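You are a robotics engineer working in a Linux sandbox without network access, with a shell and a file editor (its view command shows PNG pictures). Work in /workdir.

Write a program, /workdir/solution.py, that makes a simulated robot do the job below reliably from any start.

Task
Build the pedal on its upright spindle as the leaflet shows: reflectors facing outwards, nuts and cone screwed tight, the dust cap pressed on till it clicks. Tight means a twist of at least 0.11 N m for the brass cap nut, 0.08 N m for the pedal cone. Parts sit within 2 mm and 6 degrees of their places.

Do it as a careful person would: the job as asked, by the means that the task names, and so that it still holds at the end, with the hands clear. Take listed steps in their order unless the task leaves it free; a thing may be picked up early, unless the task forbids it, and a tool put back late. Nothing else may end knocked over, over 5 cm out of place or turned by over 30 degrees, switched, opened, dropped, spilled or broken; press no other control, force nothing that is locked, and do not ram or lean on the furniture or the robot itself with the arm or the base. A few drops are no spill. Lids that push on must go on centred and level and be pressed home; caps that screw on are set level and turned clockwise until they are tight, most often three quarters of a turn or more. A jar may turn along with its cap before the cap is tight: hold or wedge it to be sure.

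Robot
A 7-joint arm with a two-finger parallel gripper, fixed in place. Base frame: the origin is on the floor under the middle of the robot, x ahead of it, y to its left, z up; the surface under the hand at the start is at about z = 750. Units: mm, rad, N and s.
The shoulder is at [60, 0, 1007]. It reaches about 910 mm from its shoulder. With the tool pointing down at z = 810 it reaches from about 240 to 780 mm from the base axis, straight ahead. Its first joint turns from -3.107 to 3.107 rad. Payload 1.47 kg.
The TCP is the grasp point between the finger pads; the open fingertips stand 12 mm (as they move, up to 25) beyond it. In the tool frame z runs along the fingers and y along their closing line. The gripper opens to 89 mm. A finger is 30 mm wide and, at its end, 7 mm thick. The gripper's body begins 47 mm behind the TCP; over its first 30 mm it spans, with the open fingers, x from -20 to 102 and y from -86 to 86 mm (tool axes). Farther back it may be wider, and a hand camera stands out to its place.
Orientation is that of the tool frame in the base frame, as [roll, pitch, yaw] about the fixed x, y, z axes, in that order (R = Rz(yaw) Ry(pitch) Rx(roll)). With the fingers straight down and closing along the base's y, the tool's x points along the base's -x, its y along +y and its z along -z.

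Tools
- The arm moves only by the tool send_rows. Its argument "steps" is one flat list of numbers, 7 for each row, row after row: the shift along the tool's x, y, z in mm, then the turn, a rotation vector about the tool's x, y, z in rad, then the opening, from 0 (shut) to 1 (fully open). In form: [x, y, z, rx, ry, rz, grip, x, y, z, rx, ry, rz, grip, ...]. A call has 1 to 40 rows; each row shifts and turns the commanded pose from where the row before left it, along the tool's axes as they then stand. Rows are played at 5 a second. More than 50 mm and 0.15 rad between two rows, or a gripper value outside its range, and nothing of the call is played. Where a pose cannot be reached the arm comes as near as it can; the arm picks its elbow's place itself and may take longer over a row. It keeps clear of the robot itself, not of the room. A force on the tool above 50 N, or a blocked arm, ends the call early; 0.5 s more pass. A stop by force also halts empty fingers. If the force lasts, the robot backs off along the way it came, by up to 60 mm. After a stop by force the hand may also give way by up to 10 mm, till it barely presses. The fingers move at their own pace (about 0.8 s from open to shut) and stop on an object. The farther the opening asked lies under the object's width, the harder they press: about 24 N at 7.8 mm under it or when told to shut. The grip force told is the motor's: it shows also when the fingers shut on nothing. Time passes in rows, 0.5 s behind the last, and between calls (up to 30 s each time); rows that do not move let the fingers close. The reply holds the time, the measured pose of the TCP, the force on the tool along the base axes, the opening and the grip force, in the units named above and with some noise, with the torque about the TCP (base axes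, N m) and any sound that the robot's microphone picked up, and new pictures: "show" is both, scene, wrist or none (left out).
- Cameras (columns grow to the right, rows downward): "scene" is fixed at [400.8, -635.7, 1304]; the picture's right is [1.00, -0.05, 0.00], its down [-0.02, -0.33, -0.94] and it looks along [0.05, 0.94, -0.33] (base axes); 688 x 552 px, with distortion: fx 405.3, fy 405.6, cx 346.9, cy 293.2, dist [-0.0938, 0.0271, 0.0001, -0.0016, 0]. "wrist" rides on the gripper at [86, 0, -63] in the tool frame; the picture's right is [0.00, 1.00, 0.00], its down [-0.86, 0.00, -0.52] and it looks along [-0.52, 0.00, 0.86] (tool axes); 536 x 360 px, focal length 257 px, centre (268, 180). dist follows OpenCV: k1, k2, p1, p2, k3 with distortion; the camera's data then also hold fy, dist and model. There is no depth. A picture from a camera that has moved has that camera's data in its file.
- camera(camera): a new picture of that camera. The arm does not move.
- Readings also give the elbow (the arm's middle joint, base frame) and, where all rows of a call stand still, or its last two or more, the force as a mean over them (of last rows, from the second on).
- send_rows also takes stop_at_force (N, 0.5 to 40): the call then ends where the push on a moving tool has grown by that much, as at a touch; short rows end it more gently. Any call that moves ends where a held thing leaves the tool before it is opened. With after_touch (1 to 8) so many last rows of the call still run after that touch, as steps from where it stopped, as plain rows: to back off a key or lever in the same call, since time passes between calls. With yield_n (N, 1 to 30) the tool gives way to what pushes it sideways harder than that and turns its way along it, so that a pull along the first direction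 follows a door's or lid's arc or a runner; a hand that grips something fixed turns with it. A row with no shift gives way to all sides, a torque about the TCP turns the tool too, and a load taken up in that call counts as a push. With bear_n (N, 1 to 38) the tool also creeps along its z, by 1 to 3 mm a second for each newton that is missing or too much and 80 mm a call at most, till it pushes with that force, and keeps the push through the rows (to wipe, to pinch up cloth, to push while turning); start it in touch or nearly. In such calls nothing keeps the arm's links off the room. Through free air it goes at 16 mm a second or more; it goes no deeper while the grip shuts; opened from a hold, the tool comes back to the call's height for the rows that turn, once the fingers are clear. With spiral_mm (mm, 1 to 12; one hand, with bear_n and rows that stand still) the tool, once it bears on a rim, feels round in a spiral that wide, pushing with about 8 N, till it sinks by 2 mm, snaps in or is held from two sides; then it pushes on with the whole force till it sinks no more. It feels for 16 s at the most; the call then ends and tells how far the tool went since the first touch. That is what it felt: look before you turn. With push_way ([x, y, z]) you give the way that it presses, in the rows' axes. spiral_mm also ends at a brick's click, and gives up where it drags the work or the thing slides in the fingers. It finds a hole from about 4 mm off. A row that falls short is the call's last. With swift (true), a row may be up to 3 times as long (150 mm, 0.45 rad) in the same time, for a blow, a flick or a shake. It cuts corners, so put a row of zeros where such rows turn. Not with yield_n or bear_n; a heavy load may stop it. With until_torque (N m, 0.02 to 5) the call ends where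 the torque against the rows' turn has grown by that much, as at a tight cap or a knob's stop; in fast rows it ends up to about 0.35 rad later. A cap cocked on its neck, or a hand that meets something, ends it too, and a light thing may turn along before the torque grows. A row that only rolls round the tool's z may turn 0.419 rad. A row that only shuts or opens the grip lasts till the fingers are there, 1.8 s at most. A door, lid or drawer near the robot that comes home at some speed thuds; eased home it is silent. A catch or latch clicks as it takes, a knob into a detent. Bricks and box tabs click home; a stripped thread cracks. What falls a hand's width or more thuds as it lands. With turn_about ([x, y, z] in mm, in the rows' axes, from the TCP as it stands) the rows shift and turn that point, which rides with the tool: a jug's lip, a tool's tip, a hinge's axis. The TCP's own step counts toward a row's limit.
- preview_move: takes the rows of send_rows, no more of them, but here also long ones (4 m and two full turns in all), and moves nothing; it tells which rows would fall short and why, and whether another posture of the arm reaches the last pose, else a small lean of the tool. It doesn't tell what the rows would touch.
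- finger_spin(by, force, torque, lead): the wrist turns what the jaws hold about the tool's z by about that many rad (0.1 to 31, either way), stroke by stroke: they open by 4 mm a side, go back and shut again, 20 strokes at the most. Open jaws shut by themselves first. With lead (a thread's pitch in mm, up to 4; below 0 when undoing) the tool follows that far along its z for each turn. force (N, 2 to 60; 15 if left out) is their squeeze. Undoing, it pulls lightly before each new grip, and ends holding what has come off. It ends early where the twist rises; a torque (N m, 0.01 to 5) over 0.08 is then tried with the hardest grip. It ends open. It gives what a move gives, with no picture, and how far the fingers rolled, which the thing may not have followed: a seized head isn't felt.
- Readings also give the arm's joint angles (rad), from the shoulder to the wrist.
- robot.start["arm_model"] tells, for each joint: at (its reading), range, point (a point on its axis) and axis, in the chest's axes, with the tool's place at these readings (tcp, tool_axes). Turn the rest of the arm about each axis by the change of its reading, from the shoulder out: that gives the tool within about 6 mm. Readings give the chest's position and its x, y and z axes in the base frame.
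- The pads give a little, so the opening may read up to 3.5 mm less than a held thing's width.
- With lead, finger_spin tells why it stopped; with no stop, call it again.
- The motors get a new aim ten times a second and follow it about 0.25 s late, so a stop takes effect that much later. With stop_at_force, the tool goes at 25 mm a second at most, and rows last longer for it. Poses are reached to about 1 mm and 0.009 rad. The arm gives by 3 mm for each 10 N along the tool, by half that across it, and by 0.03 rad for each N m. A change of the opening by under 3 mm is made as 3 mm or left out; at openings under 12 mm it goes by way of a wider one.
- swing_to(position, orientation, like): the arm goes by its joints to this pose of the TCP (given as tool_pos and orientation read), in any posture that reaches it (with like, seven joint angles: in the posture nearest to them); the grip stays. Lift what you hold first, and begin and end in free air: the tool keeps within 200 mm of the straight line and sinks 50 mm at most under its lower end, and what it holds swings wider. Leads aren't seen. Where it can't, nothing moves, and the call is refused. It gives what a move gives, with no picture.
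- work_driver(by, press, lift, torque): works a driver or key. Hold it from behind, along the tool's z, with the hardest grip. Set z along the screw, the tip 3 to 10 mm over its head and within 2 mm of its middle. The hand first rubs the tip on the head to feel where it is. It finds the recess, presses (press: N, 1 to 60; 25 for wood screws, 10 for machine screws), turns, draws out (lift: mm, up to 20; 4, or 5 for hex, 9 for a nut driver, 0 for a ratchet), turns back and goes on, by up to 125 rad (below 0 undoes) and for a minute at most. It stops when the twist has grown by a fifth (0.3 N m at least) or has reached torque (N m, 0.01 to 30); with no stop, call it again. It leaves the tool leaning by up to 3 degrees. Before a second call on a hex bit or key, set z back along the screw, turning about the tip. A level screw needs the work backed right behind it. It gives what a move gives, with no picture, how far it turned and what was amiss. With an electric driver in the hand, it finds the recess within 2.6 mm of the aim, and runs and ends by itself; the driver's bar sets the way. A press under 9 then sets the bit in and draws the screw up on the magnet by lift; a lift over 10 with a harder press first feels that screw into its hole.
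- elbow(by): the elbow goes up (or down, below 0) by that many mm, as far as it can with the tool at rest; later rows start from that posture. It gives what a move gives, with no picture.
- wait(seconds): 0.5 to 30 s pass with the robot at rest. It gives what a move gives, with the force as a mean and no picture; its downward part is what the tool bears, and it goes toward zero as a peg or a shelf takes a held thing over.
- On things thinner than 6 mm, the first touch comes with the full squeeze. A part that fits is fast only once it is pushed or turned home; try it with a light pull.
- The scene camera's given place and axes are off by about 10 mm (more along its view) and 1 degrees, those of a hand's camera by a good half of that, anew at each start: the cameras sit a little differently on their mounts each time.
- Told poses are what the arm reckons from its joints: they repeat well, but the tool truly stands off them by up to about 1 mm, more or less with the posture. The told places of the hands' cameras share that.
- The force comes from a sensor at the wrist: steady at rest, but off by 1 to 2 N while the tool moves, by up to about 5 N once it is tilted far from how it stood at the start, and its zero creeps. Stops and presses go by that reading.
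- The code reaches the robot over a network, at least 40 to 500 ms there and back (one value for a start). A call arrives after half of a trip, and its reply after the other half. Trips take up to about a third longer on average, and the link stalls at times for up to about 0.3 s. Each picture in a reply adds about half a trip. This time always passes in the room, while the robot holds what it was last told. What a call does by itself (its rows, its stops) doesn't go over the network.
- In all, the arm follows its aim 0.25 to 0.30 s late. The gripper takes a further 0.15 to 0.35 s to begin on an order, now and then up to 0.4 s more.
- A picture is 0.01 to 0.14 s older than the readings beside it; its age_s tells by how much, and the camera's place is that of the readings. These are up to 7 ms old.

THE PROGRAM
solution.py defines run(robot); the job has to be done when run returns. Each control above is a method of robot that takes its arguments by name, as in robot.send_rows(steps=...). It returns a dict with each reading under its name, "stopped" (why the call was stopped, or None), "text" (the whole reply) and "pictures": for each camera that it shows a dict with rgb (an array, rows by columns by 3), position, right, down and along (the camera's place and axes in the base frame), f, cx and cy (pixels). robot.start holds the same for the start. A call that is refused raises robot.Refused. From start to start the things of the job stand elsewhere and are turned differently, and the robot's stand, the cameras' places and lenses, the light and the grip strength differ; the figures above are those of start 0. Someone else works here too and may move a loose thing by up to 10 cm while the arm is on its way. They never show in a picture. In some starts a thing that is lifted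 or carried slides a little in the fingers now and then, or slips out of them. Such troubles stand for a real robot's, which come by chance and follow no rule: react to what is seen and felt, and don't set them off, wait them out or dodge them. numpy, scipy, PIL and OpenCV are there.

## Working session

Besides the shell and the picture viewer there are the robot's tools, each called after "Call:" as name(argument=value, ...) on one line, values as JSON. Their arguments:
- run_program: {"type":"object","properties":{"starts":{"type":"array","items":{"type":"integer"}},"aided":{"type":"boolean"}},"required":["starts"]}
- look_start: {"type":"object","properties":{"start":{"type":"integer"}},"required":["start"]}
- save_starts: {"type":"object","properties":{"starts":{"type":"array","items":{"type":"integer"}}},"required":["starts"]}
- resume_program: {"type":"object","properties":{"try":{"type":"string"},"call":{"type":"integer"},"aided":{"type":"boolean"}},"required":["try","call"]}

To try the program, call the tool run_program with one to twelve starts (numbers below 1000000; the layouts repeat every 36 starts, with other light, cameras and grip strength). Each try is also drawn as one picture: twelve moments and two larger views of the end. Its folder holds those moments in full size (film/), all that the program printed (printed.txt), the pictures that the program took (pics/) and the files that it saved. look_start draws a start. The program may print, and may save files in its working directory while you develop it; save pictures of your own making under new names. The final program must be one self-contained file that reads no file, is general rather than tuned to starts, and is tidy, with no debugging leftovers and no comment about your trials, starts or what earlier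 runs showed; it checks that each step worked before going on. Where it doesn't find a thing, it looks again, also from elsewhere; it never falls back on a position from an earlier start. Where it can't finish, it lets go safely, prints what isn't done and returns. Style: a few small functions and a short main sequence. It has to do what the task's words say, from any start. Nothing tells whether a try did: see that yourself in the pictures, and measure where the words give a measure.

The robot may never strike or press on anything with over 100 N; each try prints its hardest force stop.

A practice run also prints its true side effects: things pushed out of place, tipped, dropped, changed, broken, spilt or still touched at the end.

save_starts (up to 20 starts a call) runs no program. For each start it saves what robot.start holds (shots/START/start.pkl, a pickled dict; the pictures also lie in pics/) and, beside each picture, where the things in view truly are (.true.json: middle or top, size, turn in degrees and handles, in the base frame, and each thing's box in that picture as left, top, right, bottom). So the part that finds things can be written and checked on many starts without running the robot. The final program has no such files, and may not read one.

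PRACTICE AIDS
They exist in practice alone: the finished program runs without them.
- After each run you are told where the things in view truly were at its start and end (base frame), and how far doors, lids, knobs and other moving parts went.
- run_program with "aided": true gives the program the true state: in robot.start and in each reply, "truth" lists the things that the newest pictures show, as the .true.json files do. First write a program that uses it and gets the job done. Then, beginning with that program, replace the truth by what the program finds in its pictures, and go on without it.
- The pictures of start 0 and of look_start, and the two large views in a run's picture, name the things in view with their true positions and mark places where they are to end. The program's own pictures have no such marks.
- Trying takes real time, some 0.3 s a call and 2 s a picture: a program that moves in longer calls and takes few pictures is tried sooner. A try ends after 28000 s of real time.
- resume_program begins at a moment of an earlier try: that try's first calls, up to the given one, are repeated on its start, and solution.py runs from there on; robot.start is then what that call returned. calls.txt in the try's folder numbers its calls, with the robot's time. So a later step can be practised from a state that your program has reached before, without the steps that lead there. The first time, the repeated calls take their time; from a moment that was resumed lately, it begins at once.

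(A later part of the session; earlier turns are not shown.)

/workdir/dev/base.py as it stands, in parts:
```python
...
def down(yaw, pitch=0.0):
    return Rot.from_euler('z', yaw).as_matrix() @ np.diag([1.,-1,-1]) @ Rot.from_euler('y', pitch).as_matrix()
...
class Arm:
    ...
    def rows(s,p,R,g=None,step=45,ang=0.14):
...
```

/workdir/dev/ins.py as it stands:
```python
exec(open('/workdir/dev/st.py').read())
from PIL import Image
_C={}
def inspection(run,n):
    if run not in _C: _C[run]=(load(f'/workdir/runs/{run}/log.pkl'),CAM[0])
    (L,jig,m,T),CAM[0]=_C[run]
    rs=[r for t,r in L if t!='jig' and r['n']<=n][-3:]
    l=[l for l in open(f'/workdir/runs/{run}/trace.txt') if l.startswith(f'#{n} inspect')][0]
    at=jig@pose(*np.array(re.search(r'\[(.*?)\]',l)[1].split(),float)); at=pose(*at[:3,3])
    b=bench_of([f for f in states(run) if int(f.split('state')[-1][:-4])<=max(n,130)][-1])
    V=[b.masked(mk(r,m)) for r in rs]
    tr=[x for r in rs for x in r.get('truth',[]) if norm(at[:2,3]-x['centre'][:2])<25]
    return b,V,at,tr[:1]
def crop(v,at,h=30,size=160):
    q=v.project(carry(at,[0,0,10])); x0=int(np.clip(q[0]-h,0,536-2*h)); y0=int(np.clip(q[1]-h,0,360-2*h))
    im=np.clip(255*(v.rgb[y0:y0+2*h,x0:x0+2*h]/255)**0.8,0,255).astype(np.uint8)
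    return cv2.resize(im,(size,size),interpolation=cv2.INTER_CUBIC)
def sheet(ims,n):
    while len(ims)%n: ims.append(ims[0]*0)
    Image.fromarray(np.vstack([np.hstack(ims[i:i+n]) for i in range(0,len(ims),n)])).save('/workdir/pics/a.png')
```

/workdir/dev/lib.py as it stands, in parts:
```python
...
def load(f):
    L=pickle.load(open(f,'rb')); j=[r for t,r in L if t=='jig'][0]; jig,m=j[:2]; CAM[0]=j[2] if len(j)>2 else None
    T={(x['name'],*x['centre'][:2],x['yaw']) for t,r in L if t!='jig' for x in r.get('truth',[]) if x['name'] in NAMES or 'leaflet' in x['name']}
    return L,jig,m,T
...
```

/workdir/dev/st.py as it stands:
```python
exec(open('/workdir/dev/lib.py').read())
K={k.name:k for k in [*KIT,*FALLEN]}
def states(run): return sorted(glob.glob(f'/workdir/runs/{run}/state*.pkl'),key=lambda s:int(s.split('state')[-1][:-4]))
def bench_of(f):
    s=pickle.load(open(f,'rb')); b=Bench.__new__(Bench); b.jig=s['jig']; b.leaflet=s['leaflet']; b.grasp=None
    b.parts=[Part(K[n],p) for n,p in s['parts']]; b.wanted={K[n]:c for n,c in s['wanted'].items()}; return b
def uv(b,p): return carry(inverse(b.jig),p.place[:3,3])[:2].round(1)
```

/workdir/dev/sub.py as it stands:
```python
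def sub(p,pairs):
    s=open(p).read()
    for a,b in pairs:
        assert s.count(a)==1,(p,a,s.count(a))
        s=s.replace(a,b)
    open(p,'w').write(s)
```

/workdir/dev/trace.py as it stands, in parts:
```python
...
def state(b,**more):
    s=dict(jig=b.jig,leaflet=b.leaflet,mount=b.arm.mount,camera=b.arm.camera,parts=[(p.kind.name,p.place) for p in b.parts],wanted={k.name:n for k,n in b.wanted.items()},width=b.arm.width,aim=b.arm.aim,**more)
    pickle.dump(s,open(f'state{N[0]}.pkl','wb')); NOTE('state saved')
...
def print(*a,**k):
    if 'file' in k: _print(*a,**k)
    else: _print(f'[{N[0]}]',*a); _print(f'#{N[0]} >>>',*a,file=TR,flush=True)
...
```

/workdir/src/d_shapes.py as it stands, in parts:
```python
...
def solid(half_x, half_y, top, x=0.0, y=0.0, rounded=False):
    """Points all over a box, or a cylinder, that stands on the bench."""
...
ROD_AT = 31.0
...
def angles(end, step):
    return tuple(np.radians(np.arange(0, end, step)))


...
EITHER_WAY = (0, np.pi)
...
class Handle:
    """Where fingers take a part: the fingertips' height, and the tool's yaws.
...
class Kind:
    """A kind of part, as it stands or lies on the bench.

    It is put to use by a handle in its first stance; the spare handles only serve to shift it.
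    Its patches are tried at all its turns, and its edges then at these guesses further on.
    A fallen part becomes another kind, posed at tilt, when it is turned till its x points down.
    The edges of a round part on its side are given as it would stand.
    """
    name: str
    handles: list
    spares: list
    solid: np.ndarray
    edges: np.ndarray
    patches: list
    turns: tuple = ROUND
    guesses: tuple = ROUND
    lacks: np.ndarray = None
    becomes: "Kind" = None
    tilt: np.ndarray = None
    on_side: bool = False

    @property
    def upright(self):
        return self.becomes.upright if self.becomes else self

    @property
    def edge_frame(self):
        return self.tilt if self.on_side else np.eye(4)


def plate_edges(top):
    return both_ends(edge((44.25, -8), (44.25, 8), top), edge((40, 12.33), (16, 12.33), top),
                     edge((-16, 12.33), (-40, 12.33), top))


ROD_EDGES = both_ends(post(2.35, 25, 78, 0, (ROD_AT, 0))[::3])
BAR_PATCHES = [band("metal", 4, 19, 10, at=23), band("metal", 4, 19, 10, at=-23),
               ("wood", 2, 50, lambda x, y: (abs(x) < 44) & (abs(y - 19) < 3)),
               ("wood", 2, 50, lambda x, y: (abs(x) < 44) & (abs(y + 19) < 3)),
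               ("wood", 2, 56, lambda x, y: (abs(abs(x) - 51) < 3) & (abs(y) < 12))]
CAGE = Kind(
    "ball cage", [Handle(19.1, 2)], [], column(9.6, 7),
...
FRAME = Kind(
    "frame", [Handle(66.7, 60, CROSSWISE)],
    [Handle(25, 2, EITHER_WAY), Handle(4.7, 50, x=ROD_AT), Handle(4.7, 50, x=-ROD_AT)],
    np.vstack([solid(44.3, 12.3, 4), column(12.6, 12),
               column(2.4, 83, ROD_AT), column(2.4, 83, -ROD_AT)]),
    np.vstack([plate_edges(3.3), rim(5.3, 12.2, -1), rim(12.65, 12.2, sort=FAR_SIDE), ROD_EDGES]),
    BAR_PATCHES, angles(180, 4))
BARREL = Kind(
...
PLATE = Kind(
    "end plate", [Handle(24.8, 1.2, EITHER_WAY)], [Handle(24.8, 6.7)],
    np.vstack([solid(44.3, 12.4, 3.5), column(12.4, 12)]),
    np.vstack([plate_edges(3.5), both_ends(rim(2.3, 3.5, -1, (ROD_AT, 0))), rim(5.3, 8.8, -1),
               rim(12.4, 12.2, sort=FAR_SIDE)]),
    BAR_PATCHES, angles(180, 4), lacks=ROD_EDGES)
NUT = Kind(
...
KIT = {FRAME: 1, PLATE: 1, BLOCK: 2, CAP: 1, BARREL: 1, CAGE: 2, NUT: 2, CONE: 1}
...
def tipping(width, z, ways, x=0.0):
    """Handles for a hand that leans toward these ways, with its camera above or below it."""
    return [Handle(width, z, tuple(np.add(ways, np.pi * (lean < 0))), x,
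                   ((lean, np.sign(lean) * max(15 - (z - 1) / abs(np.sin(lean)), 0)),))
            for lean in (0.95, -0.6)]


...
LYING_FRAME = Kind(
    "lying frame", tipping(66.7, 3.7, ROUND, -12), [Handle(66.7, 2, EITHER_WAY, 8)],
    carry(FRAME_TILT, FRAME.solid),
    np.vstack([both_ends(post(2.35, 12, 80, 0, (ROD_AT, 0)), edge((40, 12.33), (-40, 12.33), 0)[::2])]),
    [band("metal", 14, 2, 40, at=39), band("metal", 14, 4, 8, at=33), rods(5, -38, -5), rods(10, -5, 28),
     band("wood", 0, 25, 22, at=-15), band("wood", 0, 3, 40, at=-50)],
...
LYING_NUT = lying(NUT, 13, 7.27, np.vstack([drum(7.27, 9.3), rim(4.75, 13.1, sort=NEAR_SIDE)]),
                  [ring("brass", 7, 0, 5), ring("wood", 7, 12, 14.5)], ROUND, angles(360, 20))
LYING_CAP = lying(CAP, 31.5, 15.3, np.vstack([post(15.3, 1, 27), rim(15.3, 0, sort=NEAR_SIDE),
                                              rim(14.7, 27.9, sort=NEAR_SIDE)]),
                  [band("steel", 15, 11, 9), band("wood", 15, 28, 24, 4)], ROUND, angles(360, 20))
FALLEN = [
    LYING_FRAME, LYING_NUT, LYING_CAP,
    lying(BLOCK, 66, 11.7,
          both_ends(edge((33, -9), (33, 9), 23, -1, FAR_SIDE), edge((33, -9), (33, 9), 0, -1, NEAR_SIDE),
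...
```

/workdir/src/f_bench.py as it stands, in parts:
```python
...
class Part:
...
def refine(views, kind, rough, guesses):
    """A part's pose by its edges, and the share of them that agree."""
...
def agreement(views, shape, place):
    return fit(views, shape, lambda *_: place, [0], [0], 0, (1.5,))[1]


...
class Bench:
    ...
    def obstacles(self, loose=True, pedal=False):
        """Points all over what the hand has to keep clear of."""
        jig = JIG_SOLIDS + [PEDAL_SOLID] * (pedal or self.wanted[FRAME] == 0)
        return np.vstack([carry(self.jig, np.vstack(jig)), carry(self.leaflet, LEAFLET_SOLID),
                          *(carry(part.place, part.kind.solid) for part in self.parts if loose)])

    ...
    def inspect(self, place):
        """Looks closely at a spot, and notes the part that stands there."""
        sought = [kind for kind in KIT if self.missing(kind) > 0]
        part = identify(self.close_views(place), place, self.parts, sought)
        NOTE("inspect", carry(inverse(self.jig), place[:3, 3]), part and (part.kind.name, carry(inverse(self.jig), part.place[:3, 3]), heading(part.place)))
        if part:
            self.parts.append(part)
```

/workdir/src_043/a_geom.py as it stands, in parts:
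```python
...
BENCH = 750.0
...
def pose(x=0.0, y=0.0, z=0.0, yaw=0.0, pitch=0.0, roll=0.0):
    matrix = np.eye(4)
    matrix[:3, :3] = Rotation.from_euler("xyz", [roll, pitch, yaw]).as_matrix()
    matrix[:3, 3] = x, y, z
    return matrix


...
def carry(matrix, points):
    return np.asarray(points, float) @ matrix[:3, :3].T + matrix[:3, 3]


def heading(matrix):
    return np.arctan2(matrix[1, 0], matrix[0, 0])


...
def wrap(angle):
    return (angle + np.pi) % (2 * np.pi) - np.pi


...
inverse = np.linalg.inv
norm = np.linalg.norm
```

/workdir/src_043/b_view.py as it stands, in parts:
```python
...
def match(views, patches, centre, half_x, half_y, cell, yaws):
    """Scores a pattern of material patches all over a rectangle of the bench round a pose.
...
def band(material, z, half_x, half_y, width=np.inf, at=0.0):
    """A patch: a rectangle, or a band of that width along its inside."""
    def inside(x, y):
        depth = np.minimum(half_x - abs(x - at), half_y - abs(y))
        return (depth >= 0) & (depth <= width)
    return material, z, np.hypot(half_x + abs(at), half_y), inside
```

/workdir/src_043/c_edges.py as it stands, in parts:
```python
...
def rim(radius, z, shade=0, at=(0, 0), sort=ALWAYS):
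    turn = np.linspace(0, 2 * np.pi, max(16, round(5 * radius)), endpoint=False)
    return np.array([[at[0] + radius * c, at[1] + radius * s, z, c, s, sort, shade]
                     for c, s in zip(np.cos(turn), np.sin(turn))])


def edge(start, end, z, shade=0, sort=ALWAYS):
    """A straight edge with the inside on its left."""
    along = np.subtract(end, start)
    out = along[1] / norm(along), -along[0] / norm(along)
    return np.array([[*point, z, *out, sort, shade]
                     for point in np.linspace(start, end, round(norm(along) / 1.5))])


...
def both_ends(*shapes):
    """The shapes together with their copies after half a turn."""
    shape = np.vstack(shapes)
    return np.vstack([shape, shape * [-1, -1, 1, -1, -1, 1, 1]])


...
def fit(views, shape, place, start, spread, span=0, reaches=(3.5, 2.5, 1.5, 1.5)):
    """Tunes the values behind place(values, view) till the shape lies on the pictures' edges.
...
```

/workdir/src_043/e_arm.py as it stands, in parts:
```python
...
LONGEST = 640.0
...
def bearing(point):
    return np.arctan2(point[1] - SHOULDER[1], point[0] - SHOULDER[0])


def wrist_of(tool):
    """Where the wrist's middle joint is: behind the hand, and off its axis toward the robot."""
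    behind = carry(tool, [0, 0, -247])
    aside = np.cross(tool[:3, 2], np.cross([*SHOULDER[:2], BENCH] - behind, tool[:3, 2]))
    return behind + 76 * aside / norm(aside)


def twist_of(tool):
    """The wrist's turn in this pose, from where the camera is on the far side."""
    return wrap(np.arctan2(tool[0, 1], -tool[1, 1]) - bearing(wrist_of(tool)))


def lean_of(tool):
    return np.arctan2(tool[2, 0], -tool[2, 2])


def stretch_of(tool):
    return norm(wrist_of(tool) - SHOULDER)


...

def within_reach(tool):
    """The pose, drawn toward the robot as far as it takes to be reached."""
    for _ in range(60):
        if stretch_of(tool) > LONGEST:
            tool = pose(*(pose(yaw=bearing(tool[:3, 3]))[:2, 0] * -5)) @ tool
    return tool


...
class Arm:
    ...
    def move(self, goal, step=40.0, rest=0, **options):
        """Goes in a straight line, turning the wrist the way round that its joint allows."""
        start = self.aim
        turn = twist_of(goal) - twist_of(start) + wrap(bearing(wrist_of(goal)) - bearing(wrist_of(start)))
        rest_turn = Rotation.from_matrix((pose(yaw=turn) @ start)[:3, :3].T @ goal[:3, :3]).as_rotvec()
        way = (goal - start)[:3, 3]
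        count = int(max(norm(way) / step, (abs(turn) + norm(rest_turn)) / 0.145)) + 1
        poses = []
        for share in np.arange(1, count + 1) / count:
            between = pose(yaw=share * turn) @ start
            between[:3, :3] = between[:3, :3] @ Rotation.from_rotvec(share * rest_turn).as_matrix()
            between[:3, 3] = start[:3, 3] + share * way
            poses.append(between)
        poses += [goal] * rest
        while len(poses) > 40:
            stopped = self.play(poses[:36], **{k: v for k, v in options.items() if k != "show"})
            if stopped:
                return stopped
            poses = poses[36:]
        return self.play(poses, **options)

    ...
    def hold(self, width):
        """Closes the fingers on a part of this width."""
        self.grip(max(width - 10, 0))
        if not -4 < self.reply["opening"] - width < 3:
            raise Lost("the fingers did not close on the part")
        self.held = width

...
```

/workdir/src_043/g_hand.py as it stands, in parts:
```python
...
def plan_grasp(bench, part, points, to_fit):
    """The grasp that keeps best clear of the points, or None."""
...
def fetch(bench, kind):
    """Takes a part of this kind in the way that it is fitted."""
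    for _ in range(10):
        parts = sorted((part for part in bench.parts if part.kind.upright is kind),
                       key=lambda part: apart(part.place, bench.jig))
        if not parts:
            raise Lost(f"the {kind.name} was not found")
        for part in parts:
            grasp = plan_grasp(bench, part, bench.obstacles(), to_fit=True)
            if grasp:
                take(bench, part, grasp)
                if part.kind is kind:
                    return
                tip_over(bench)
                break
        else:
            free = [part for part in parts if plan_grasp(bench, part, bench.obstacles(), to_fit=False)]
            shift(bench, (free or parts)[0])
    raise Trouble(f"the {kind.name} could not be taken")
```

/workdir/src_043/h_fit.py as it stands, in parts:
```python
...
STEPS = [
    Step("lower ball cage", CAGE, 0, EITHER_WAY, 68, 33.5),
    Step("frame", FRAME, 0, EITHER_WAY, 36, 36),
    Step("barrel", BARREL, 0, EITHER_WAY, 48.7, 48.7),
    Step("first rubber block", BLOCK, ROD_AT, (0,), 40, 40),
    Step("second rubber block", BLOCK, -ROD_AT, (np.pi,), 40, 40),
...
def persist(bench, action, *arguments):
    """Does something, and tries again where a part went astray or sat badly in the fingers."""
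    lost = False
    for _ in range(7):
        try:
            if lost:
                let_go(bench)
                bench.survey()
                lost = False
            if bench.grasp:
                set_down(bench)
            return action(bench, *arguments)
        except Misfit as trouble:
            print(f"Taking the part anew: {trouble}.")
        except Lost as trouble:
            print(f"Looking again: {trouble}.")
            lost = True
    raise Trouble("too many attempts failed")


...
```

View /workdir/pics/a.png

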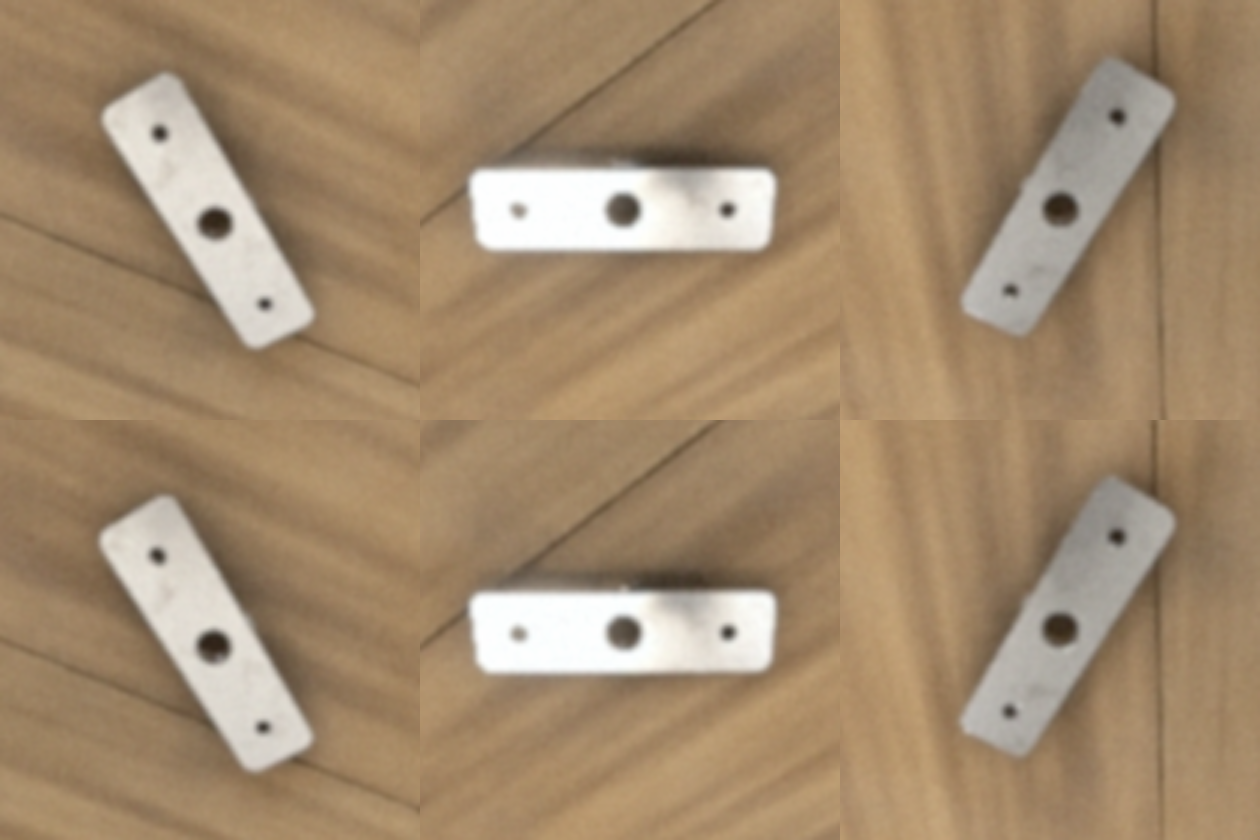

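```bash
cd /workdir && grep -v '^#' runs/044_start202/trace.txt | awk '($1>=389 && $1<=395)||($1>=423 && $1<=434)' | cut -c1-250; cat dev/x.sh dev/exp.py dev/from.sh; cat dev/run_from.py dev/run_x.py; ls runs/044_start208 | head -30
```

```text
389 travel<take<fetch 17  t848.7 r1113 [  52.7 -258.5  176.2] y-1.03 F [ 0.4  0.1 -0.4] Tz 0.04 w 28.8 0.1 out of reach, approached as far as the arm can: row 1 (row 1: the arm 
390 take<fetch<put_on 17  t849.7 r1114 [  51.6 -258.5  175.3] y-1.01 F [ 0.5  0.4 -0.2] Tz 0.04 w 28.8 0.1 out of reach, approached as far as the arm can: row 1 (row 1: the arm 
391 take<fetch<put_on 17 {'stop_at_force': 5} t850.6 r1114 [  50.9 -257.6  173.2] y-0.99 F [ 0.5  0.4 -0.4] Tz 0.05 w 28.8 0.1 out of reach, approached as far as the arm can: row 1 (row 1: the arm 
392 look<take<fetch 3 {'show': 'wrist'} t852.3 r1116 [  56.7 -271.4  130.7] y-0.99 F [ 0.3  0.4 -0.4] Tz 0.04 w 28.8 0.1 
393 grip<hold<take 3  t854.3 r1117 [  56.4 -271.7  130.7] y-0.99 F [ 0.1  0.3 -0.5] Tz 0.04 w 3.6 0.3 
394 grip<let_go<persist 3  t855.7 r1118 [  56.4 -271.7  130.7] y-0.99 F [ 0.4  0.4 -0.4] Tz 0.04 w 3.6 0.1 
395 let_go<persist<run 2  t856.5 r1118 [  56.4 -271.7  130.7] y-0.99 F [ 0.1  0.4 -0.3] Tz 0.04 w 3.6 0.1 out of reach, approached as far as the arm can: row 1 (row 1: the arm 
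423 take<fetch<put_on 2  t910.0 r1160 [  56.3 -256.   120. ] y1.05 F [ 0.7  0.6 -0.3] Tz 0.01 w 28.4 0.1 lean -0.60 [ 0.73  0.93 -0.24  1.03 -0.38  1.4  -1.17] 
424 take<fetch<put_on 3 {'stop_at_force': 5} t914.1 r1162 [  56.2 -256.4   32.9] y1.05 F [0.4 0.8 0.2] Tz 0.03 w 28.4 0.0 lean -0.60 [ 0.72  1.04 -0.23  1.08 -0.39  1.26 -1.1 ] 
425 look<take<fetch 2 {'show': 'wrist'} t915.1 r1164 [  56.2 -256.1   30. ] y1.05 F [0.5 0.8 0.1] Tz 0.03 w 28.4 0.1 lean -0.60 [ 0.72  1.04 -0.23  1.08 -0.39  1.25 -1.09] 
426 grip<hold<take 3  t916.8 r1166 [  56.2 -256.1   30.1] y1.05 F [0.4 0.8 0.4] Tz 0.03 w 14.0 22.0 lean -0.60 [ 0.72  1.04 -0.23  1.08 -0.39  1.25 -1.09] 
427 take<fetch<put_on 3  t918.2 r1168 [  56.3 -257.   120.2] y1.05 F [0.3 0.7 0. ] Tz 0.04 w 14.0 22.2 lean -0.60 [ 0.72  0.93 -0.23  1.03 -0.39  1.4  -1.17] 
428 take<fetch<put_on 2  t919.2 r1170 [  56.2 -256.4  179.7] y1.05 F [ 0.6  0.5 -0.4] Tz 0.0 w 14.0 22.6 lean -0.60 [ 0.71  0.89 -0.23  0.92 -0.39  1.53 -1.23] 
429 travel<set_down<tip_over 20  t924.0 r1178 [-102.7 -164.1  279.9] y-0.27 F [ 0.4  0.8 -1.1] Tz -0.07 w 14.0 21.4 lean 0.98 [ 0.84 -0.42 -0.2   2.72  0.82 -0.21 -0.8 ] 
430 travel<set_down<tip_over 3  t925.2 r1180 [-102.7 -163.5  177.2] y-0.27 F [ 0.2  0.8 -0.7] Tz -0.07 w 14.0 22.1 lean 0.98 [ 1.76 -0.17 -1.3   2.85  0.07 -0.64 -0.23] 
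431 set_down<tip_over<fetch 2  t926.6 r1182 [-102.6 -164.5  116.7] y-0.27 F [ 0.4  1.  -0.8] Tz -0.1 w 14.0 22.1 lean 0.97 [ 2.59 -0.44 -2.1   2.82  0.18 -0.9  -0.47] 
432 lower<set_down<tip_over 19 {'stop_at_force': 4} t932.9 r1190 [-102.7 -163.4   26.9] y-0.27 F [ 0.1  0.5 -0.1] Tz -0.04 w 14.0 22.5 lean 0.98 [ 2.77 -0.93 -2.34  2.69  0.1  -1.2  -0.72] stopped in row 19: the force on the tool changed by as much a
433 grip<let_go<set_down 3  t934.5 r1191 [-102.8 -163.3   26.8] y-0.27 F [ 0.3  0.4 -0.7] Tz -0.04 w 28.4 0.0 lean 0.98 [ 2.77 -0.93 -2.34  2.69  0.1  -1.2  -0.72] 
434 let_go<set_down<tip_over 3  t935.7 r1192 [-103.3 -163.7  116.1] y-0.27 F [ 0.4  1.  -0.7] Tz -0.1 w 28.4 0.1 lean 0.98 [ 2.54 -0.5  -2.03  2.81  0.24 -0.93 -0.55] 
#!/bin/sh
# x.sh RUN STATE NCALL file  : restore state STATE, numbering from NCALL, run file
cd /workdir; python3 -c "
import base64;print('\nBLOB=%r;NCALL=$3'%base64.b64encode(open('runs/$1/state$2.pkl','rb').read()))" > /tmp/blob.py
cat >> /tmp/blob.py <<'F'
def run(robot):
    robot=Tracer(robot); b,s=restore(robot,BLOB,NCALL)
    if NCALL!=int(STATE): b.arm.aim=b.arm.tool.copy()
    try: exp(b,b.arm)
    finally: dump()
F
echo "STATE='$2'" >> /tmp/blob.py
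./build.sh dev/trace.py /tmp/blob.py $4; python3 -c "import ast;ast.parse(open('solution.py').read())"
def exp(b,arm):
    p=min(b.parts,key=lambda p:norm(abs(carry(inverse(b.jig),p.place[:3,3])[:2])-[54,25]))
    drag(b,p); state(b,step=1)
    print([(p.kind.name,carry(inverse(b.jig),p.place[:3,3])[:2].round().tolist()) for p in b.parts])
#!/bin/sh
# from.sh RUN N STOP
cd /workdir; (echo; echo "STOP=${3:-99}"; cat dev/run_from.py) > /tmp/r.py; dev/res.sh $1 $2 /tmp/r.py; python3 -c "import ast;ast.parse(open('solution.py').read())"

def run(robot):
    robot=Tracer(robot); b,s=restore(robot,BLOB,NCALL)
    for p in b.parts: p.place[2,3]=b.jig[2,3]
    try:
        for step in STEPS[s.get('step',0):STOP]:
            MARK(b,step)
            if step.kind is FRAME: persist(b,clear_round_fixture)
            persist(b,put_on,step)
    finally: dump()

def run(robot):
    robot=Tracer(robot); b,s=restore(robot,BLOB,NCALL); arm=b.arm; F=s['F']
    try:
        hold=get(b,CAP); goal=approach(b,hold,seat(b,0,110),133,turns=(np.pi/2,-np.pi/2)); state(b,F=F,hold=hold,goal=goal)
        poke(b,hold,goal,131); arm.look(); state(b,F=F,hold=hold,goal=goal)
        for k in range(16):
            arm.play([raised(arm.aim,-1)]); say(foot(b,hold),arm.reply['contact_force'],arm.reply['opening'],txt(b))
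            if 'click' in arm.reply['text'] or arm.reply['contact_force'][2]>35: break
        arm.look(); release(b,6); around(b); state(b,F=F)
    finally: dump()
calls.txt
film
film.png
log.pkl
pics
printed.txt
solution.py
state108.pkl
state156.pkl
state219.pkl
state239.pkl
state258.pkl
state278.pkl
state402.pkl
trace.txt
```

```bash
cd /workdir && grep -v '^#' runs/044_start202/trace.txt | awk '($1>=384 && $1<=398)' | cut -c1-200; python3 - <<'E'
exec(open('/workdir/dev/st.py').read())
L=pickle.load(open('runs/044_start202/log.pkl','rb'))
for t,r in L:
    if t!='jig' and 385<=r['n']<=400: print(r['n'],r['tool_pos'],r['orientation'],r['joint angles'],r['elbow'])
print(r['text'])
E
grep -h "out of reach" runs/04[34]_*/trace.txt | awk '{print $2}' | sort | uniq -c;  grep -c "out of reach" runs/04[34]_*/trace.txt | tr '\n' ' '; sed -n 390,392p runs/044_start202/calls.txt | cut -c1-700
```

```text
384 look<look<close_views 2 {'show': 'wrist'} t835.4 r1101 [  54.7 -262.8  175.1] y-0.40 F [ 0.2  0.4 -0.4] Tz 0.03 w 4.8 0.1 
385 travel<look<close_views 15  t839.1 r1103 [  55.1 -262.5  174. ] y-2.50 F [-0.1  0.6 -0.8] Tz 0.02 w 4.8 0.0 
386 straighten<travel<look 0  t840.5 r1104 [  55.7 -262.4  174.3] y-2.50 F [ 0.4  0.3 -0.3] Tz 0.02 w 4.8 0.1 
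387 look<look<close_views 2 {'show': 'wrist'} t841.6 r1105 [  54.6 -263.3  175.1] y-2.50 F [ 0.5  0.5 -0.6] Tz 0.03 w 4.8 0.0 
388 travel<take<fetch 29  t847.9 r1112 [  53.4 -259.3  175.8] y-1.04 F [ 0.5  0.1 -0.4] Tz 0.05 w 28.8 0.0 out of reach, approached as far as the arm can: row 13 (row 13: the ar
389 travel<take<fetch 17  t848.7 r1113 [  52.7 -258.5  176.2] y-1.03 F [ 0.4  0.1 -0.4] Tz 0.04 w 28.8 0.1 out of reach, approached as far as the arm can: row 1 (row 1: the arm 
390 take<fetch<put_on 17  t849.7 r1114 [  51.6 -258.5  175.3] y-1.01 F [ 0.5  0.4 -0.2] Tz 0.04 w 28.8 0.1 out of reach, approached as far as the arm can: row 1 (row 1: the arm 
391 take<fetch<put_on 17 {'stop_at_force': 5} t850.6 r1114 [  50.9 -257.6  173.2] y-0.99 F [ 0.5  0.4 -0.4] Tz 0.05 w 28.8 0.1 out of reach, approached as far as the arm can: row 1 (row 1: the arm 
392 look<take<fetch 3 {'show': 'wrist'} t852.3 r1116 [  56.7 -271.4  130.7] y-0.99 F [ 0.3  0.4 -0.4] Tz 0.04 w 28.8 0.1 
393 grip<hold<take 3  t854.3 r1117 [  56.4 -271.7  130.7] y-0.99 F [ 0.1  0.3 -0.5] Tz 0.04 w 3.6 0.3 
394 grip<let_go<persist 3  t855.7 r1118 [  56.4 -271.7  130.7] y-0.99 F [ 0.4  0.4 -0.4] Tz 0.04 w 3.6 0.1 
395 let_go<persist<run 2  t856.5 r1118 [  56.4 -271.7  130.7] y-0.99 F [ 0.1  0.4 -0.3] Tz 0.04 w 3.6 0.1 out of reach, approached as far as the arm can: row 1 (row 1: the arm 
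396 travel<look<sweep 1  t857.5 r1119 [  47.5 -267.9  131. ] y-0.99 F [ 0.1  0.3 -0.3] Tz 0.04 w 3.6 0.0 
397 travel<look<sweep 12  t860.6 r1120 [ 108.6 -339.4  325.8] y0.00 F [ 0.4  0.6 -0.8] Tz -0.02 w 3.6 0.1 
398 straighten<travel<look 0  t861.7 r1121 [ 108.6 -340.   326. ] y0.00 F [ 0.4  0.5 -0.8] Tz -0.01 w 3.6 0.0 
387 [663.7, 250.1, 925.1] [3.14, 0.0, -1.708] [0.445, 0.695, -0.084, 1.176, 0.056, 1.274, 2.073] [267.2, 93.9, 1198.9]
392 [670.9, 245.9, 880.7] [-3.14, 0.25, -0.201] [0.298, 1.203, 0.169, 0.389, -0.019, 1.765, 0.576] [335.8, 94.1, 1064.0]
399 [754.8, 234.8, 1075.9] [-3.138, -0.452, 0.787] [0.206, 0.677, 0.103, 0.925, 0.169, 1.152, -0.552] [279.0, 50.9, 1203.0]
clock: 1395.9
tool_pos: [438.3, 397.2, 934.6]
orientation: [-3.138, -0.001, -0.782]
contact_force: [0.0, 0.7, 0.3]
ft_torque: [-0.07, 0.0, 0.03]
opening: 49.6
gripper_force: 0.0
joint angles: [1.014, 0.293, -0.229, 1.773, 0.073, 1.082, 1.541]
elbow: [141.0, 107.0, 1273.0]
joints allow a turn about the tool's z of: [1.571, -4.712]
chest position: [0.1, 0.0, 1007.0]
chest axes: [[1.0, 0.0, 0.0], [0.0, 1.0, 0.0], [0.0, 0.0, 1.0]]
      1 let_go<persist<run
      1 look<find_jig<__init__
     14 look<look<close_views
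      2 take<fetch<put_on
     41 travel<look<close_views
      2 travel<look<sweep
      2 travel<take<fetch
runs/043_start62/trace.txt:0 runs/043_start63/trace.txt:0 runs/043_start64/trace.txt:9 runs/043_start65/trace.txt:0 runs/043_start66/trace.txt:1 runs/043_start67/trace.txt:0 runs/043_start68/trace.txt:0 runs/043_start69/trace.txt:0 runs/043_start70/trace.txt:15 runs/043_start71/trace.txt:12 runs/043_start88/trace.txt:0 runs/043_start90/trace.txt:3 runs/044_start200/trace.txt:6 runs/044_start201/trace.txt:0 runs/044_start202/trace.txt:5 runs/044_start203/trace.txt:0 runs/044_start204/trace.txt:4 runs/044_start205/trace.txt:0 runs/044_start206/trace.txt:0 runs/044_start207/trace.txt:0 runs/044_start208/trace.txt:8 runs/044_start209/trace.txt:0 runs/044_start210/trace.txt:0 runs/044_start211/trace.txt:0 390 849.7 s send_rows
391 850.6 s send_rows
392 852.3 s send_rows
```

```bash
cd /workdir && python3 - <<'E'
exec(open('dev/sub.py').read())
sub('src/e_arm.py',[
('''def within_reach(tool):
    """The pose, drawn toward the robot as far as it takes to be reached."""
    for _ in range(60):
        if stretch_of(tool) > LONGEST:
            tool = pose(*(pose(yaw=bearing(tool[:3, 3]))[:2, 0] * -5)) @ tool
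    return tool
''','''def within_reach(tool, longest=LONGEST):
    """The pose, drawn toward the robot as far as it takes to be reached."""
    for _ in range(60):
        if stretch_of(tool) <= longest:
            break
        tool = pose(*(pose(yaw=bearing(tool[:3, 3]))[:2, 0] * -5)) @ tool
    return tool


def route(start, goal, step):
    """Poses along a line as straight as the reach allows, the wrist turning the way it can."""
    turn = twist_of(goal) - twist_of(start) + wrap(bearing(wrist_of(goal)) - bearing(wrist_of(start)))
    tilt = Rotation.from_matrix((pose(yaw=turn) @ start)[:3, :3].T @ goal[:3, :3]).as_rotvec()
    way = (goal - start)[:3, 3]
    longest = max(LONGEST, stretch_of(start), stretch_of(goal)) + 1

    def between(share):
        tool = pose(yaw=share * turn) @ start
        tool[:3, :3] = tool[:3, :3] @ Rotation.from_rotvec(share * tilt).as_matrix()
        tool[:3, 3] = start[:3, 3] + share * way
        return within_reach(tool, longest)

    least = int(max(norm(way) / step, (abs(turn) + norm(tilt)) / 0.145)) + 1
    for count in (least, 2 * least, 4 * least):
        poses = [between(share) for share in np.arange(1, count + 1) / count]
        if norm(np.diff([start, *poses], axis=0)[:, :3, 3], axis=1).max() < 48:
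            break
    return poses
'''),
('''        """Goes in a straight line, turning the wrist the way round that its joint allows."""
        start = self.aim
        turn = twist_of(goal) - twist_of(start) + wrap(bearing(wrist_of(goal)) - bearing(wrist_of(start)))
        rest_turn = Rotation.from_matrix((pose(yaw=turn) @ start)[:3, :3].T @ goal[:3, :3]).as_rotvec()
        way = (goal - start)[:3, 3]
        count = int(max(norm(way) / step, (abs(turn) + norm(rest_turn)) / 0.145)) + 1
        poses = []
        for share in np.arange(1, count + 1) / count:
            between = pose(yaw=share * turn) @ start
            between[:3, :3] = between[:3, :3] @ Rotation.from_rotvec(share * rest_turn).as_matrix()
            between[:3, 3] = start[:3, 3] + share * way
            poses.append(between)
        poses += [goal] * rest
''','''        """Goes to a pose and stays there for some rows. Returns why it was stopped, or None."""
        poses = route(self.aim, goal, step) + [goal] * rest
''')])
sub('src/d_shapes.py',[
('''def plate_edges(top):
    return both_ends(edge((44.25, -8), (44.25, 8), top), edge((40, 12.33), (16, 12.33), top),
                     edge((-16, 12.33), (-40, 12.33), top))

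''','''def bar_edges(top):
    return both_ends(edge((44.25, -8), (44.25, 8), top), edge((40, 12.33), (16, 12.33), top),
                     edge((-16, 12.33), (-40, 12.33), top))


def bar_patches(top):
    return [band("metal", top, 19, 10, at=23), band("metal", top, 19, 10, at=-23),
            ("wood", top - 2, 50, lambda x, y: (abs(x) < 44) & (abs(y - 19) < 3)),
            ("wood", top - 2, 50, lambda x, y: (abs(x) < 44) & (abs(y + 19) < 3)),
            ("wood", top - 2, 56, lambda x, y: (abs(abs(x) - 51) < 3) & (abs(y) < 12))]

'''),
('''BAR_PATCHES = [band("metal", 4, 19, 10, at=23), band("metal", 4, 19, 10, at=-23),
               ("wood", 2, 50, lambda x, y: (abs(x) < 44) & (abs(y - 19) < 3)),
               ("wood", 2, 50, lambda x, y: (abs(x) < 44) & (abs(y + 19) < 3)),
               ("wood", 2, 56, lambda x, y: (abs(abs(x) - 51) < 3) & (abs(y) < 12))]
''',''),
('plate_edges(3.3)','bar_edges(3.3)'),('plate_edges(3.5)','bar_edges(3.5)'),
('    BAR_PATCHES, angles(180, 4))','    bar_patches(4), angles(180, 4))'),
('    BAR_PATCHES, angles(180, 4), lacks','    bar_patches(4), angles(180, 4), lacks'),
('''FALLEN = [
    LYING_FRAME, LYING_NUT, LYING_CAP,
''','''INVERTED_PLATE = Kind(
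    "inverted end plate", [tipping(24.8, 8, (way,), -20 * np.cos(way))[0] for way in EITHER_WAY],
    [Handle(24.8, 5, EITHER_WAY)], solid(44.3, 12.4, 12),
    np.vstack([bar_edges(12.2), both_ends(rim(2.3, 12.2, -1, (ROD_AT, 0))), rim(5.3, 12.2, -1)]),
    bar_patches(12), angles(180, 4), becomes=PLATE,
    tilt=pose(44.25, 0, 12.2, pitch=np.pi + 1.24) @ pose(44.25))
FALLEN = [
    LYING_FRAME, LYING_NUT, LYING_CAP, INVERTED_PLATE,
'''),
('''    A fallen part becomes another kind, posed at tilt, when it is turned till its x points down.
''','''    A fallen part becomes another kind, which settles at tilt, when its x is turned downward.
''')])
sub('src/h_fit.py',[('for _ in range(7):','for _ in range(10):')])
E
cat > dev/t_x.py <<'E'
exec(open('/workdir/dev/ins.py').read())
for run,n in [('044_start208',308),('044_start208',335)]:
    b,V,at,tr=inspection(run,n); res=[]
    for kind in [*KIT,*FALLEN]:
        for score,rough in match(V,kind.patches,at,16,16,1,kind.turns)[:1]:
            if score>0.55:
                found,share=refine(V,kind,rough,kind.guesses); res.append((score*share,score,share,kind,found))
    res.sort(key=lambda r:-r[0])
    print(run,n,' | '.join(f"{k.name} {a:.2f} {s:.2f} y{np.degrees(heading(p)):.0f} {p[:2,3]}" for m,a,s,k,p in res[:3]))
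p=Part(INVERTED_PLATE,res[0][4]); b.parts=[q for q in b.parts if q.kind is not PLATE]+[p]
g=plan_grasp(b,p,b.obstacles(),True); print(lean_of(g.tool),twist_of(g.tool),stretch_of(g.tool),g.opening)
g.hold=inverse(g.tool)@p.place; ht=pose(yaw=np.pi*(inverse(g.hold)[0,2]<0)); H=g.hold@ht@g.kind.tilt; T=pose(z=BENCH)@inverse(H); print(lean_of(T),T[:3,3],carry(T,[[104,0,-58],[104,0,-120]]))
print(carry(T@g.hold@ht,[[44.25,0,12.2],[-44.25,0,12.2],[0,0,0]]))
E
python3 dev/t_x.py 2>&1 | cut -c1-300 | tail -20
cat > dev/exp.py <<'E'
def exp(b,arm):
    b.parts=[p for p in b.parts if p.kind is not PLATE]
    arm.width=15.2
    b.inspect(b.jig@pose(-42,-302,0)); state(b,step=5)
    persist(b,put_on,STEPS[5])
E
dev/x.sh 044_start208 278 287 dev/exp.py
```

```text
044_start208 308 inverted end plate 0.99 0.70 y55 [ 600.787 -380.317] | end plate 0.92 0.41 y55 [ 600.93  -380.264] | lying dust cap 0.91 0.33 y-126 [ 586.22  -395.798]
044_start208 335 inverted end plate 0.99 0.75 y55 [ 600.817 -380.253] | end plate 0.92 0.43 y55 [ 600.835 -380.366] | lying dust cap 0.91 0.34 y-126 [ 586.328 -395.509]
0.9499999999999998 1.9528237790751835 636.3936286605979 38.8
-0.9515926535897934 [ -3.37    0.    821.372] [[104.222   0.    770.343]
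 [154.711   0.    806.327]]
[[-44.25   -0.    750.   ]
 [-15.506   0.    833.702]
 [-41.416   0.    795.813]]
```

Call:
resume_program(try="044_start208", call=287, aided=true)

```text
start 208: the program ran to its end; ended at 1010 s after 138 calls; force stops 0; side effects: none; picture: runs/045_start208/film.png
truly, at the start (base frame, mm): pedal ball cage middle [574.0, -22.0, 753.0], turned 93.0 degrees; pedal frame middle [752.0, -152.0, 791.0], turned -81.0 degrees; pedal barrel middle [753.0, -1.0, 778.0], turned 86.0 degrees; rubber pedal block middle [609.0, 177.0, 783.0], turned 136.0 degrees; rubber pedal block middle [621.0, 36.0, 783.0], turned 25.0 degrees; pedal end plate middle [611.0, -389.0, 756.0], turned -130.0 degrees; pedal ball cage middle [690.0, -443.0, 753.0], turned 58.0 degrees; brass cap nut middle [531.0, -50.0, 756.0], turned -41.0 degrees; brass cap nut middle [682.0, -199.0, 756.0], turned -60.0 degrees; pedal cone middle [705.0, -48.0, 755.0], turned -81.0 degrees; pedal dust cap middle [709.0, -263.0, 766.0], turned 67.0 degrees
truly, at the end (base frame, mm): pedal frame middle [640.0, -80.0, 827.0], turned -91.0 degrees; pedal barrel middle [640.0, -79.0, 827.0], turned 72.0 degrees; rubber pedal block middle [640.0, -111.0, 823.0], turned -90.0 degrees; rubber pedal block middle [641.0, -48.0, 823.0], turned 90.0 degrees; pedal end plate middle [640.0, -80.0, 862.0], turned 89.0 degrees; pedal ball cage middle [690.0, -443.0, 753.0], turned 58.0 degrees; brass cap nut middle [531.0, -50.0, 756.0], turned -41.0 degrees; brass cap nut middle [682.0, -199.0, 756.0], turned -60.0 degrees; pedal cone middle [561.0, -251.0, 755.0], turned 159.0 degrees; pedal dust cap middle [709.0, -263.0, 766.0], turned 67.0 degrees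; pedal leaflet middle [894.0, -80.0, 883.0], turned -90.0 degrees
truly, parts that move: light switch rocker turns from -7 (shut) to 7 (open) degrees: 7 at the start, 7 to 7 on the way, 7 at the end
[383] Looking again: the part slipped out of the fingers.
```

```bash
cd /workdir && grep '^#' runs/045_start208/trace.txt | cut -c1-170; grep -v '^#' runs/045_start208/trace.txt | awk '($1>=294 && $1<=310)' | cut -c1-260
```

```text
#296 inspect [ -42. -302.    0.] ('inverted end plate', array([ -39.64, -300.38,    0.  ]), np.float64(0.9548755978332163))
#296 state saved
#300 take inverted end plate [ -39.64 -300.38    0.  ] lean 0.95 14.0 False
#310 set down [ 0.5  -0.14  0.99]
#321 inspect [ -80. -290.    0.] ('inverted end plate', array([ -80.99, -288.68,    0.  ]), np.float64(1.0569977361157645))
#324 take inverted end plate [ -80.99 -288.68    0.  ] lean 0.95 14.0 False
#334 set down [ 0.22  0.46 -1.11]
#347 inspect [ -80. -290.    0.] ('inverted end plate', array([ -86.48, -303.65,    0.  ]), np.float64(1.0438122942146204))
#350 take inverted end plate [ -86.48 -303.65    0.  ] lean 0.95 14.0 False
#360 set down [ 0.59 -0.3  -0.65]
#373 inspect [ -80. -290.    0.] ('inverted end plate', array([ -79.76, -294.1 ,    0.  ]), np.float64(1.0655193206767155))
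#376 take inverted end plate [ -79.76 -294.1     0.  ] lean 0.95 14.0 False
#383 >>> Looking again: the part slipped out of the fingers.
#407 inspect [-142. -376.    0.] ('end plate', array([-146.75, -373.31,    0.  ]), np.float64(2.9369429264704032))
#409 take end plate [-146.75 -373.31    0.  ] lean -0.0 14.0 True
#411 sighted end plate [ 0.47  0.59  0.   -0.  ] 0.669
#413 sighted end plate [ 0.22  0.23  0.   -0.  ] 0.711
#417 sighted end plate [0.   0.   0.21 0.01] 0.488
#419 poke 0 [0.46 0.61 0.01]
#425 seated end plate 0.5 0.902 0.451
294 travel<look<close_views 15  t691.9 r490 [ -42.4 -301.8  174.9] y-2.72 F [0.2 0.2 0. ] Tz 0.02 w 15.2 0.0 
295 straighten<travel<look 0  t693.2 r490 [ -42.1 -301.6  175. ] y-2.72 F [0.2 0.3 0.1] Tz 0.02 w 15.2 0.1 
296 look<look<close_views 2 {'show': 'wrist'} t694.3 r492 [ -42.3 -301.7  174.5] y-2.73 F [0.3 0.5 0.2] Tz 0.01 w 15.2 0.0 
297 travel<take<fetch 32  t706.7 r504 [ -76.6 -318.4  279.4] y0.95 F [ 0.6 -0.1  0.1] Tz 0.12 w 39.2 0.2 lean 0.95 [-1.32  1.01  0.86  0.83  0.25  1.64 -1.67] 
298 straighten<travel<take 0  t707.8 r505 [ -76.2 -318.   279.6] y0.95 F [ 0.4 -0.1 -0.1] Tz 0.1 w 39.2 0.1 lean 0.95 [-1.25  0.96  0.67  0.82  0.41  1.66 -1.73] 
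299 travel<take<fetch 3  t709.1 r506 [ -61.1 -330.5  178. ] y0.95 F [ 0.7 -0.1  0.7] Tz 0.12 w 39.2 0.0 lean 0.95 [-1.22  1.1   0.63  0.83  0.37  1.55 -1.84] 
300 take<fetch<put_on 2  t710.2 r506 [ -61.  -329.8  117.3] y0.95 F [ 0.6 -0.5  0. ] Tz 0.15 w 39.2 0.0 lean 0.95 [-1.22  1.16  0.61  0.9   0.36  1.46 -1.92] 
301 take<fetch<put_on 3 {'stop_at_force': 5} t714.4 r509 [ -61.1 -330.    30.1] y0.95 F [0.1 0.1 0.2] Tz 0.06 w 39.2 0.2 lean 0.95 [-1.19  1.31  0.58  0.85  0.34  1.39 -2.  ] 
302 look<take<fetch 2 {'show': 'wrist'} t715.5 r510 [ -60.9 -330.1   28. ] y0.95 F [ 0.6  0.2 -0.1] Tz 0.1 w 39.2 0.2 lean 0.95 [-1.19  1.31  0.58  0.85  0.34  1.39 -2.  ] 
303 grip<hold<take 3  t717.5 r512 [ -61.  -330.1   27.8] y0.95 F [ 0.3  0.2 -0.1] Tz 0.1 w 24.0 23.0 lean 0.95 [-1.19  1.31  0.58  0.85  0.34  1.39 -2.  ] 
304 take<fetch<put_on 3  t718.9 r514 [ -60.9 -330.4  116.9] y0.95 F [ 0.8 -0.2 -0.2] Tz 0.16 w 24.0 23.2 lean 0.95 [-1.22  1.16  0.6   0.89  0.37  1.47 -1.92] 
305 take<fetch<put_on 2  t720.1 r516 [ -61.3 -330.   177.9] y0.95 F [ 0.4  0.2 -0.5] Tz 0.08 w 24.0 23.0 lean 0.95 [-1.22  1.1   0.62  0.84  0.38  1.55 -1.84] 
306 travel<set_down<tip_over 3  t721.5 r518 [ -76.9 -317.7  278.9] y0.95 F [ 0.4  0.2 -1. ] Tz 0.08 w 24.0 23.3 lean 0.95 [-1.25  0.95  0.65  0.83  0.42  1.66 -1.74] 
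307 travel<set_down<tip_over 35  t729.4 r531 [ -79.3 -287.6  280.8] y-2.10 F [ 0.4  0.4 -0.4] Tz 0.06 w 24.0 23.4 lean -0.95 [-1.03  0.84  0.17  0.86  0.76  1.8   1.24] 
308 travel<set_down<tip_over 2  t730.5 r533 [ -78.3 -287.5  222.1] y-2.10 F [ 0.7 -0.  -0.3] Tz 0.12 w 24.0 23.8 lean -0.95 [-1.02  0.85  0.15  1.01  0.75  1.7   1.13] 
309 set_down<tip_over<fetch 2  t731.6 r534 [ -78.7 -287.5  161.2] y-2.10 F [ 0.6 -0.3 -0.2] Tz 0.12 w 24.0 23.1 lean -0.95 [-1.02  0.89  0.14  1.09  0.74  1.61  1.04] 
310 lower<set_down<tip_over 19 {'stop_at_force': 4} t737.8 r542 [ -77.8 -287.4   72.4] y-2.09 F [0.2 0.2 0.1] Tz 0.08 w 24.0 23.5 lean -0.95 [-1.    1.02  0.13  1.11  0.74  1.5   0.93] stopped in row 19: the force on the tool changed by as much as was ask
```

```bash
cd /workdir && cat > dev/t_x.py <<'E'
exec(open('/workdir/dev/ins.py').read())
L=pickle.load(open('runs/045_start208/log.pkl','rb'))
for t,r in L:
    if t!='jig' and r['n'] in (296,302,321,326,347,352,373,378): print(r['n'],[(x['centre'],x['yaw'],x['tilt']) for x in r.get('truth',[]) if 'plate' in x['name']])
E
python3 dev/t_x.py;  grep -v '^#' runs/045_start208/trace.txt | awk '($1>=310 && $1<=313)||($1>=334 && $1<=337)' | cut -c1-330; ls runs/045_start208/film
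```

```text
296 [([601.0, -381.0, 756.0], -125.0, 180)]
302 [([601.0, -381.0, 756.0], -125.0, 180)]
321 [([560.0, -369.0, 756.0], -119.0, 0)]
326 [([560.0, -369.0, 756.0], -119.0, 0)]
347 [([554.0, -384.0, 756.0], -120.0, 180)]
352 [([554.0, -384.0, 756.0], -120.0, 180)]
373 [([561.0, -375.0, 756.0], -119.0, 0)]
378 [([561.0, -375.0, 756.0], -119.0, 0)]
310 lower<set_down<tip_over 19 {'stop_at_force': 4} t737.8 r542 [ -77.8 -287.4   72.4] y-2.09 F [0.2 0.2 0.1] Tz 0.08 w 24.0 23.5 lean -0.95 [-1.    1.02  0.13  1.11  0.74  1.5   0.93] stopped in row 19: the force on the tool changed by as much as was ask
311 grip<let_go<set_down 3  t739.5 r544 [ -78.7 -287.    72.3] y-2.09 F [0.1 0.3 0.2] Tz 0.04 w 38.4 0.1 lean -0.95 [-1.    1.02  0.13  1.11  0.74  1.5   0.93] 
312 let_go<set_down<tip_over 3  t740.7 r545 [ -78.6 -286.3  162. ] y-2.11 F [ 0.5  0.5 -0.1] Tz 0.07 w 38.4 0.1 lean -0.95 [-1.01  0.89  0.13  1.09  0.75  1.61  1.04] 
313 let_go<set_down<tip_over 1  t741.7 r546 [ -78.3 -287.1  177.8] y-2.10 F [0.5 0.2 0.7] Tz 0.08 w 38.4 0.1 lean -0.95 [-1.01  0.88  0.14  1.07  0.75  1.63  1.06] 
334 lower<set_down<tip_over 19 {'stop_at_force': 4} t796.4 r600 [ -78.  -286.4   70.4] y-2.10 F [0.1 0.6 0.5] Tz 0.04 w 24.0 24.3 lean -0.96 [-0.89  1.01 -0.07  1.11  0.9   1.56  0.88] stopped in row 19: the force on the tool changed by as much as was ask
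335 grip<let_go<set_down 3  t798.1 r601 [ -78.  -286.4   70.4] y-2.10 F [ 0.2  0.4 -0.1] Tz 0.05 w 39.2 0.0 lean -0.96 [-0.89  1.01 -0.07  1.11  0.9   1.56  0.88] 
336 let_go<set_down<tip_over 3  t799.5 r602 [ -78.3 -286.5  160.5] y-2.10 F [ 0.7 -0.1  0. ] Tz 0.13 w 39.2 0.1 lean -0.95 [-0.9   0.89 -0.07  1.09  0.89  1.66  0.99] 
337 let_go<set_down<tip_over 1  t800.4 r603 [ -78.4 -286.2  177.2] y-2.10 F [ 0.7  0.3 -0.3] Tz 0.1 w 39.2 0.0 lean -0.96 [-0.91  0.87 -0.06  1.08  0.89  1.68  1.01] 
00_0s.png
01_30s.png
02_89s.png
03_115s.png
04_173s.png
05_221s.png
06_331s.png
07_415s.png
08_580s.png
09_729s.png
10_954s.png
11_1010s.png
```

```bash
cd /workdir && cp runs/044_start208/state278.pkl runs/045_start208/state100.pkl && cat > dev/t_x.py <<'E'
exec(open('/workdir/dev/ins.py').read())
for run,n in [('045_start208',296),('045_start208',321),('045_start208',347),('045_start208',373),('045_start208',407)]:
    b,V,at,tr=inspection(run,n); res=[]
    for kind in [PLATE,INVERTED_PLATE,FRAME]:
        for score,rough in match(V,kind.patches,at,16,16,1,kind.turns)[:1]:
            values,share=fit(V,kind.edges,lambda values,_:pose(*values),[*rough[:3,3],heading(rough)],[2,2,1,.2],3,(2.5,2,1.5,1.5))
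            res.append(f"{kind.name} {score:.2f} {share:.2f} dz {values[2]-BENCH:.1f} lack {agreement(V,ROD_EDGES,pose(*values)):.2f}")
    print(n,tr and tr[0]['tilt'],res)
E
python3 dev/t_x.py 2>&1 | cut -c1-250
```

```text
296 180 ['end plate 0.92 0.49 dz 7.7 lack 0.06', 'inverted end plate 0.99 0.72 dz 1.0 lack 0.05', 'frame 0.92 0.35 dz 7.9 lack 0.04']
321 0 ['end plate 0.99 0.71 dz 1.1 lack 0.06', 'inverted end plate 0.99 0.68 dz -6.5 lack 0.05', 'frame 0.99 0.56 dz 1.1 lack 0.06']
347 180 ['end plate 0.93 0.39 dz 5.9 lack 0.04', 'inverted end plate 1.00 0.66 dz 0.7 lack 0.02', 'frame 0.93 0.23 dz 5.0 lack 0.04']
373 0 ['end plate 0.99 0.72 dz 0.8 lack 0.07', 'inverted end plate 0.99 0.68 dz -6.8 lack 0.05', 'frame 0.99 0.56 dz 0.6 lack 0.06']
407 0 ['end plate 0.87 0.72 dz 0.8 lack 0.06', 'inverted end plate 0.87 0.66 dz -7.1 lack 0.06', 'frame 0.87 0.55 dz 0.7 lack 0.09']
```

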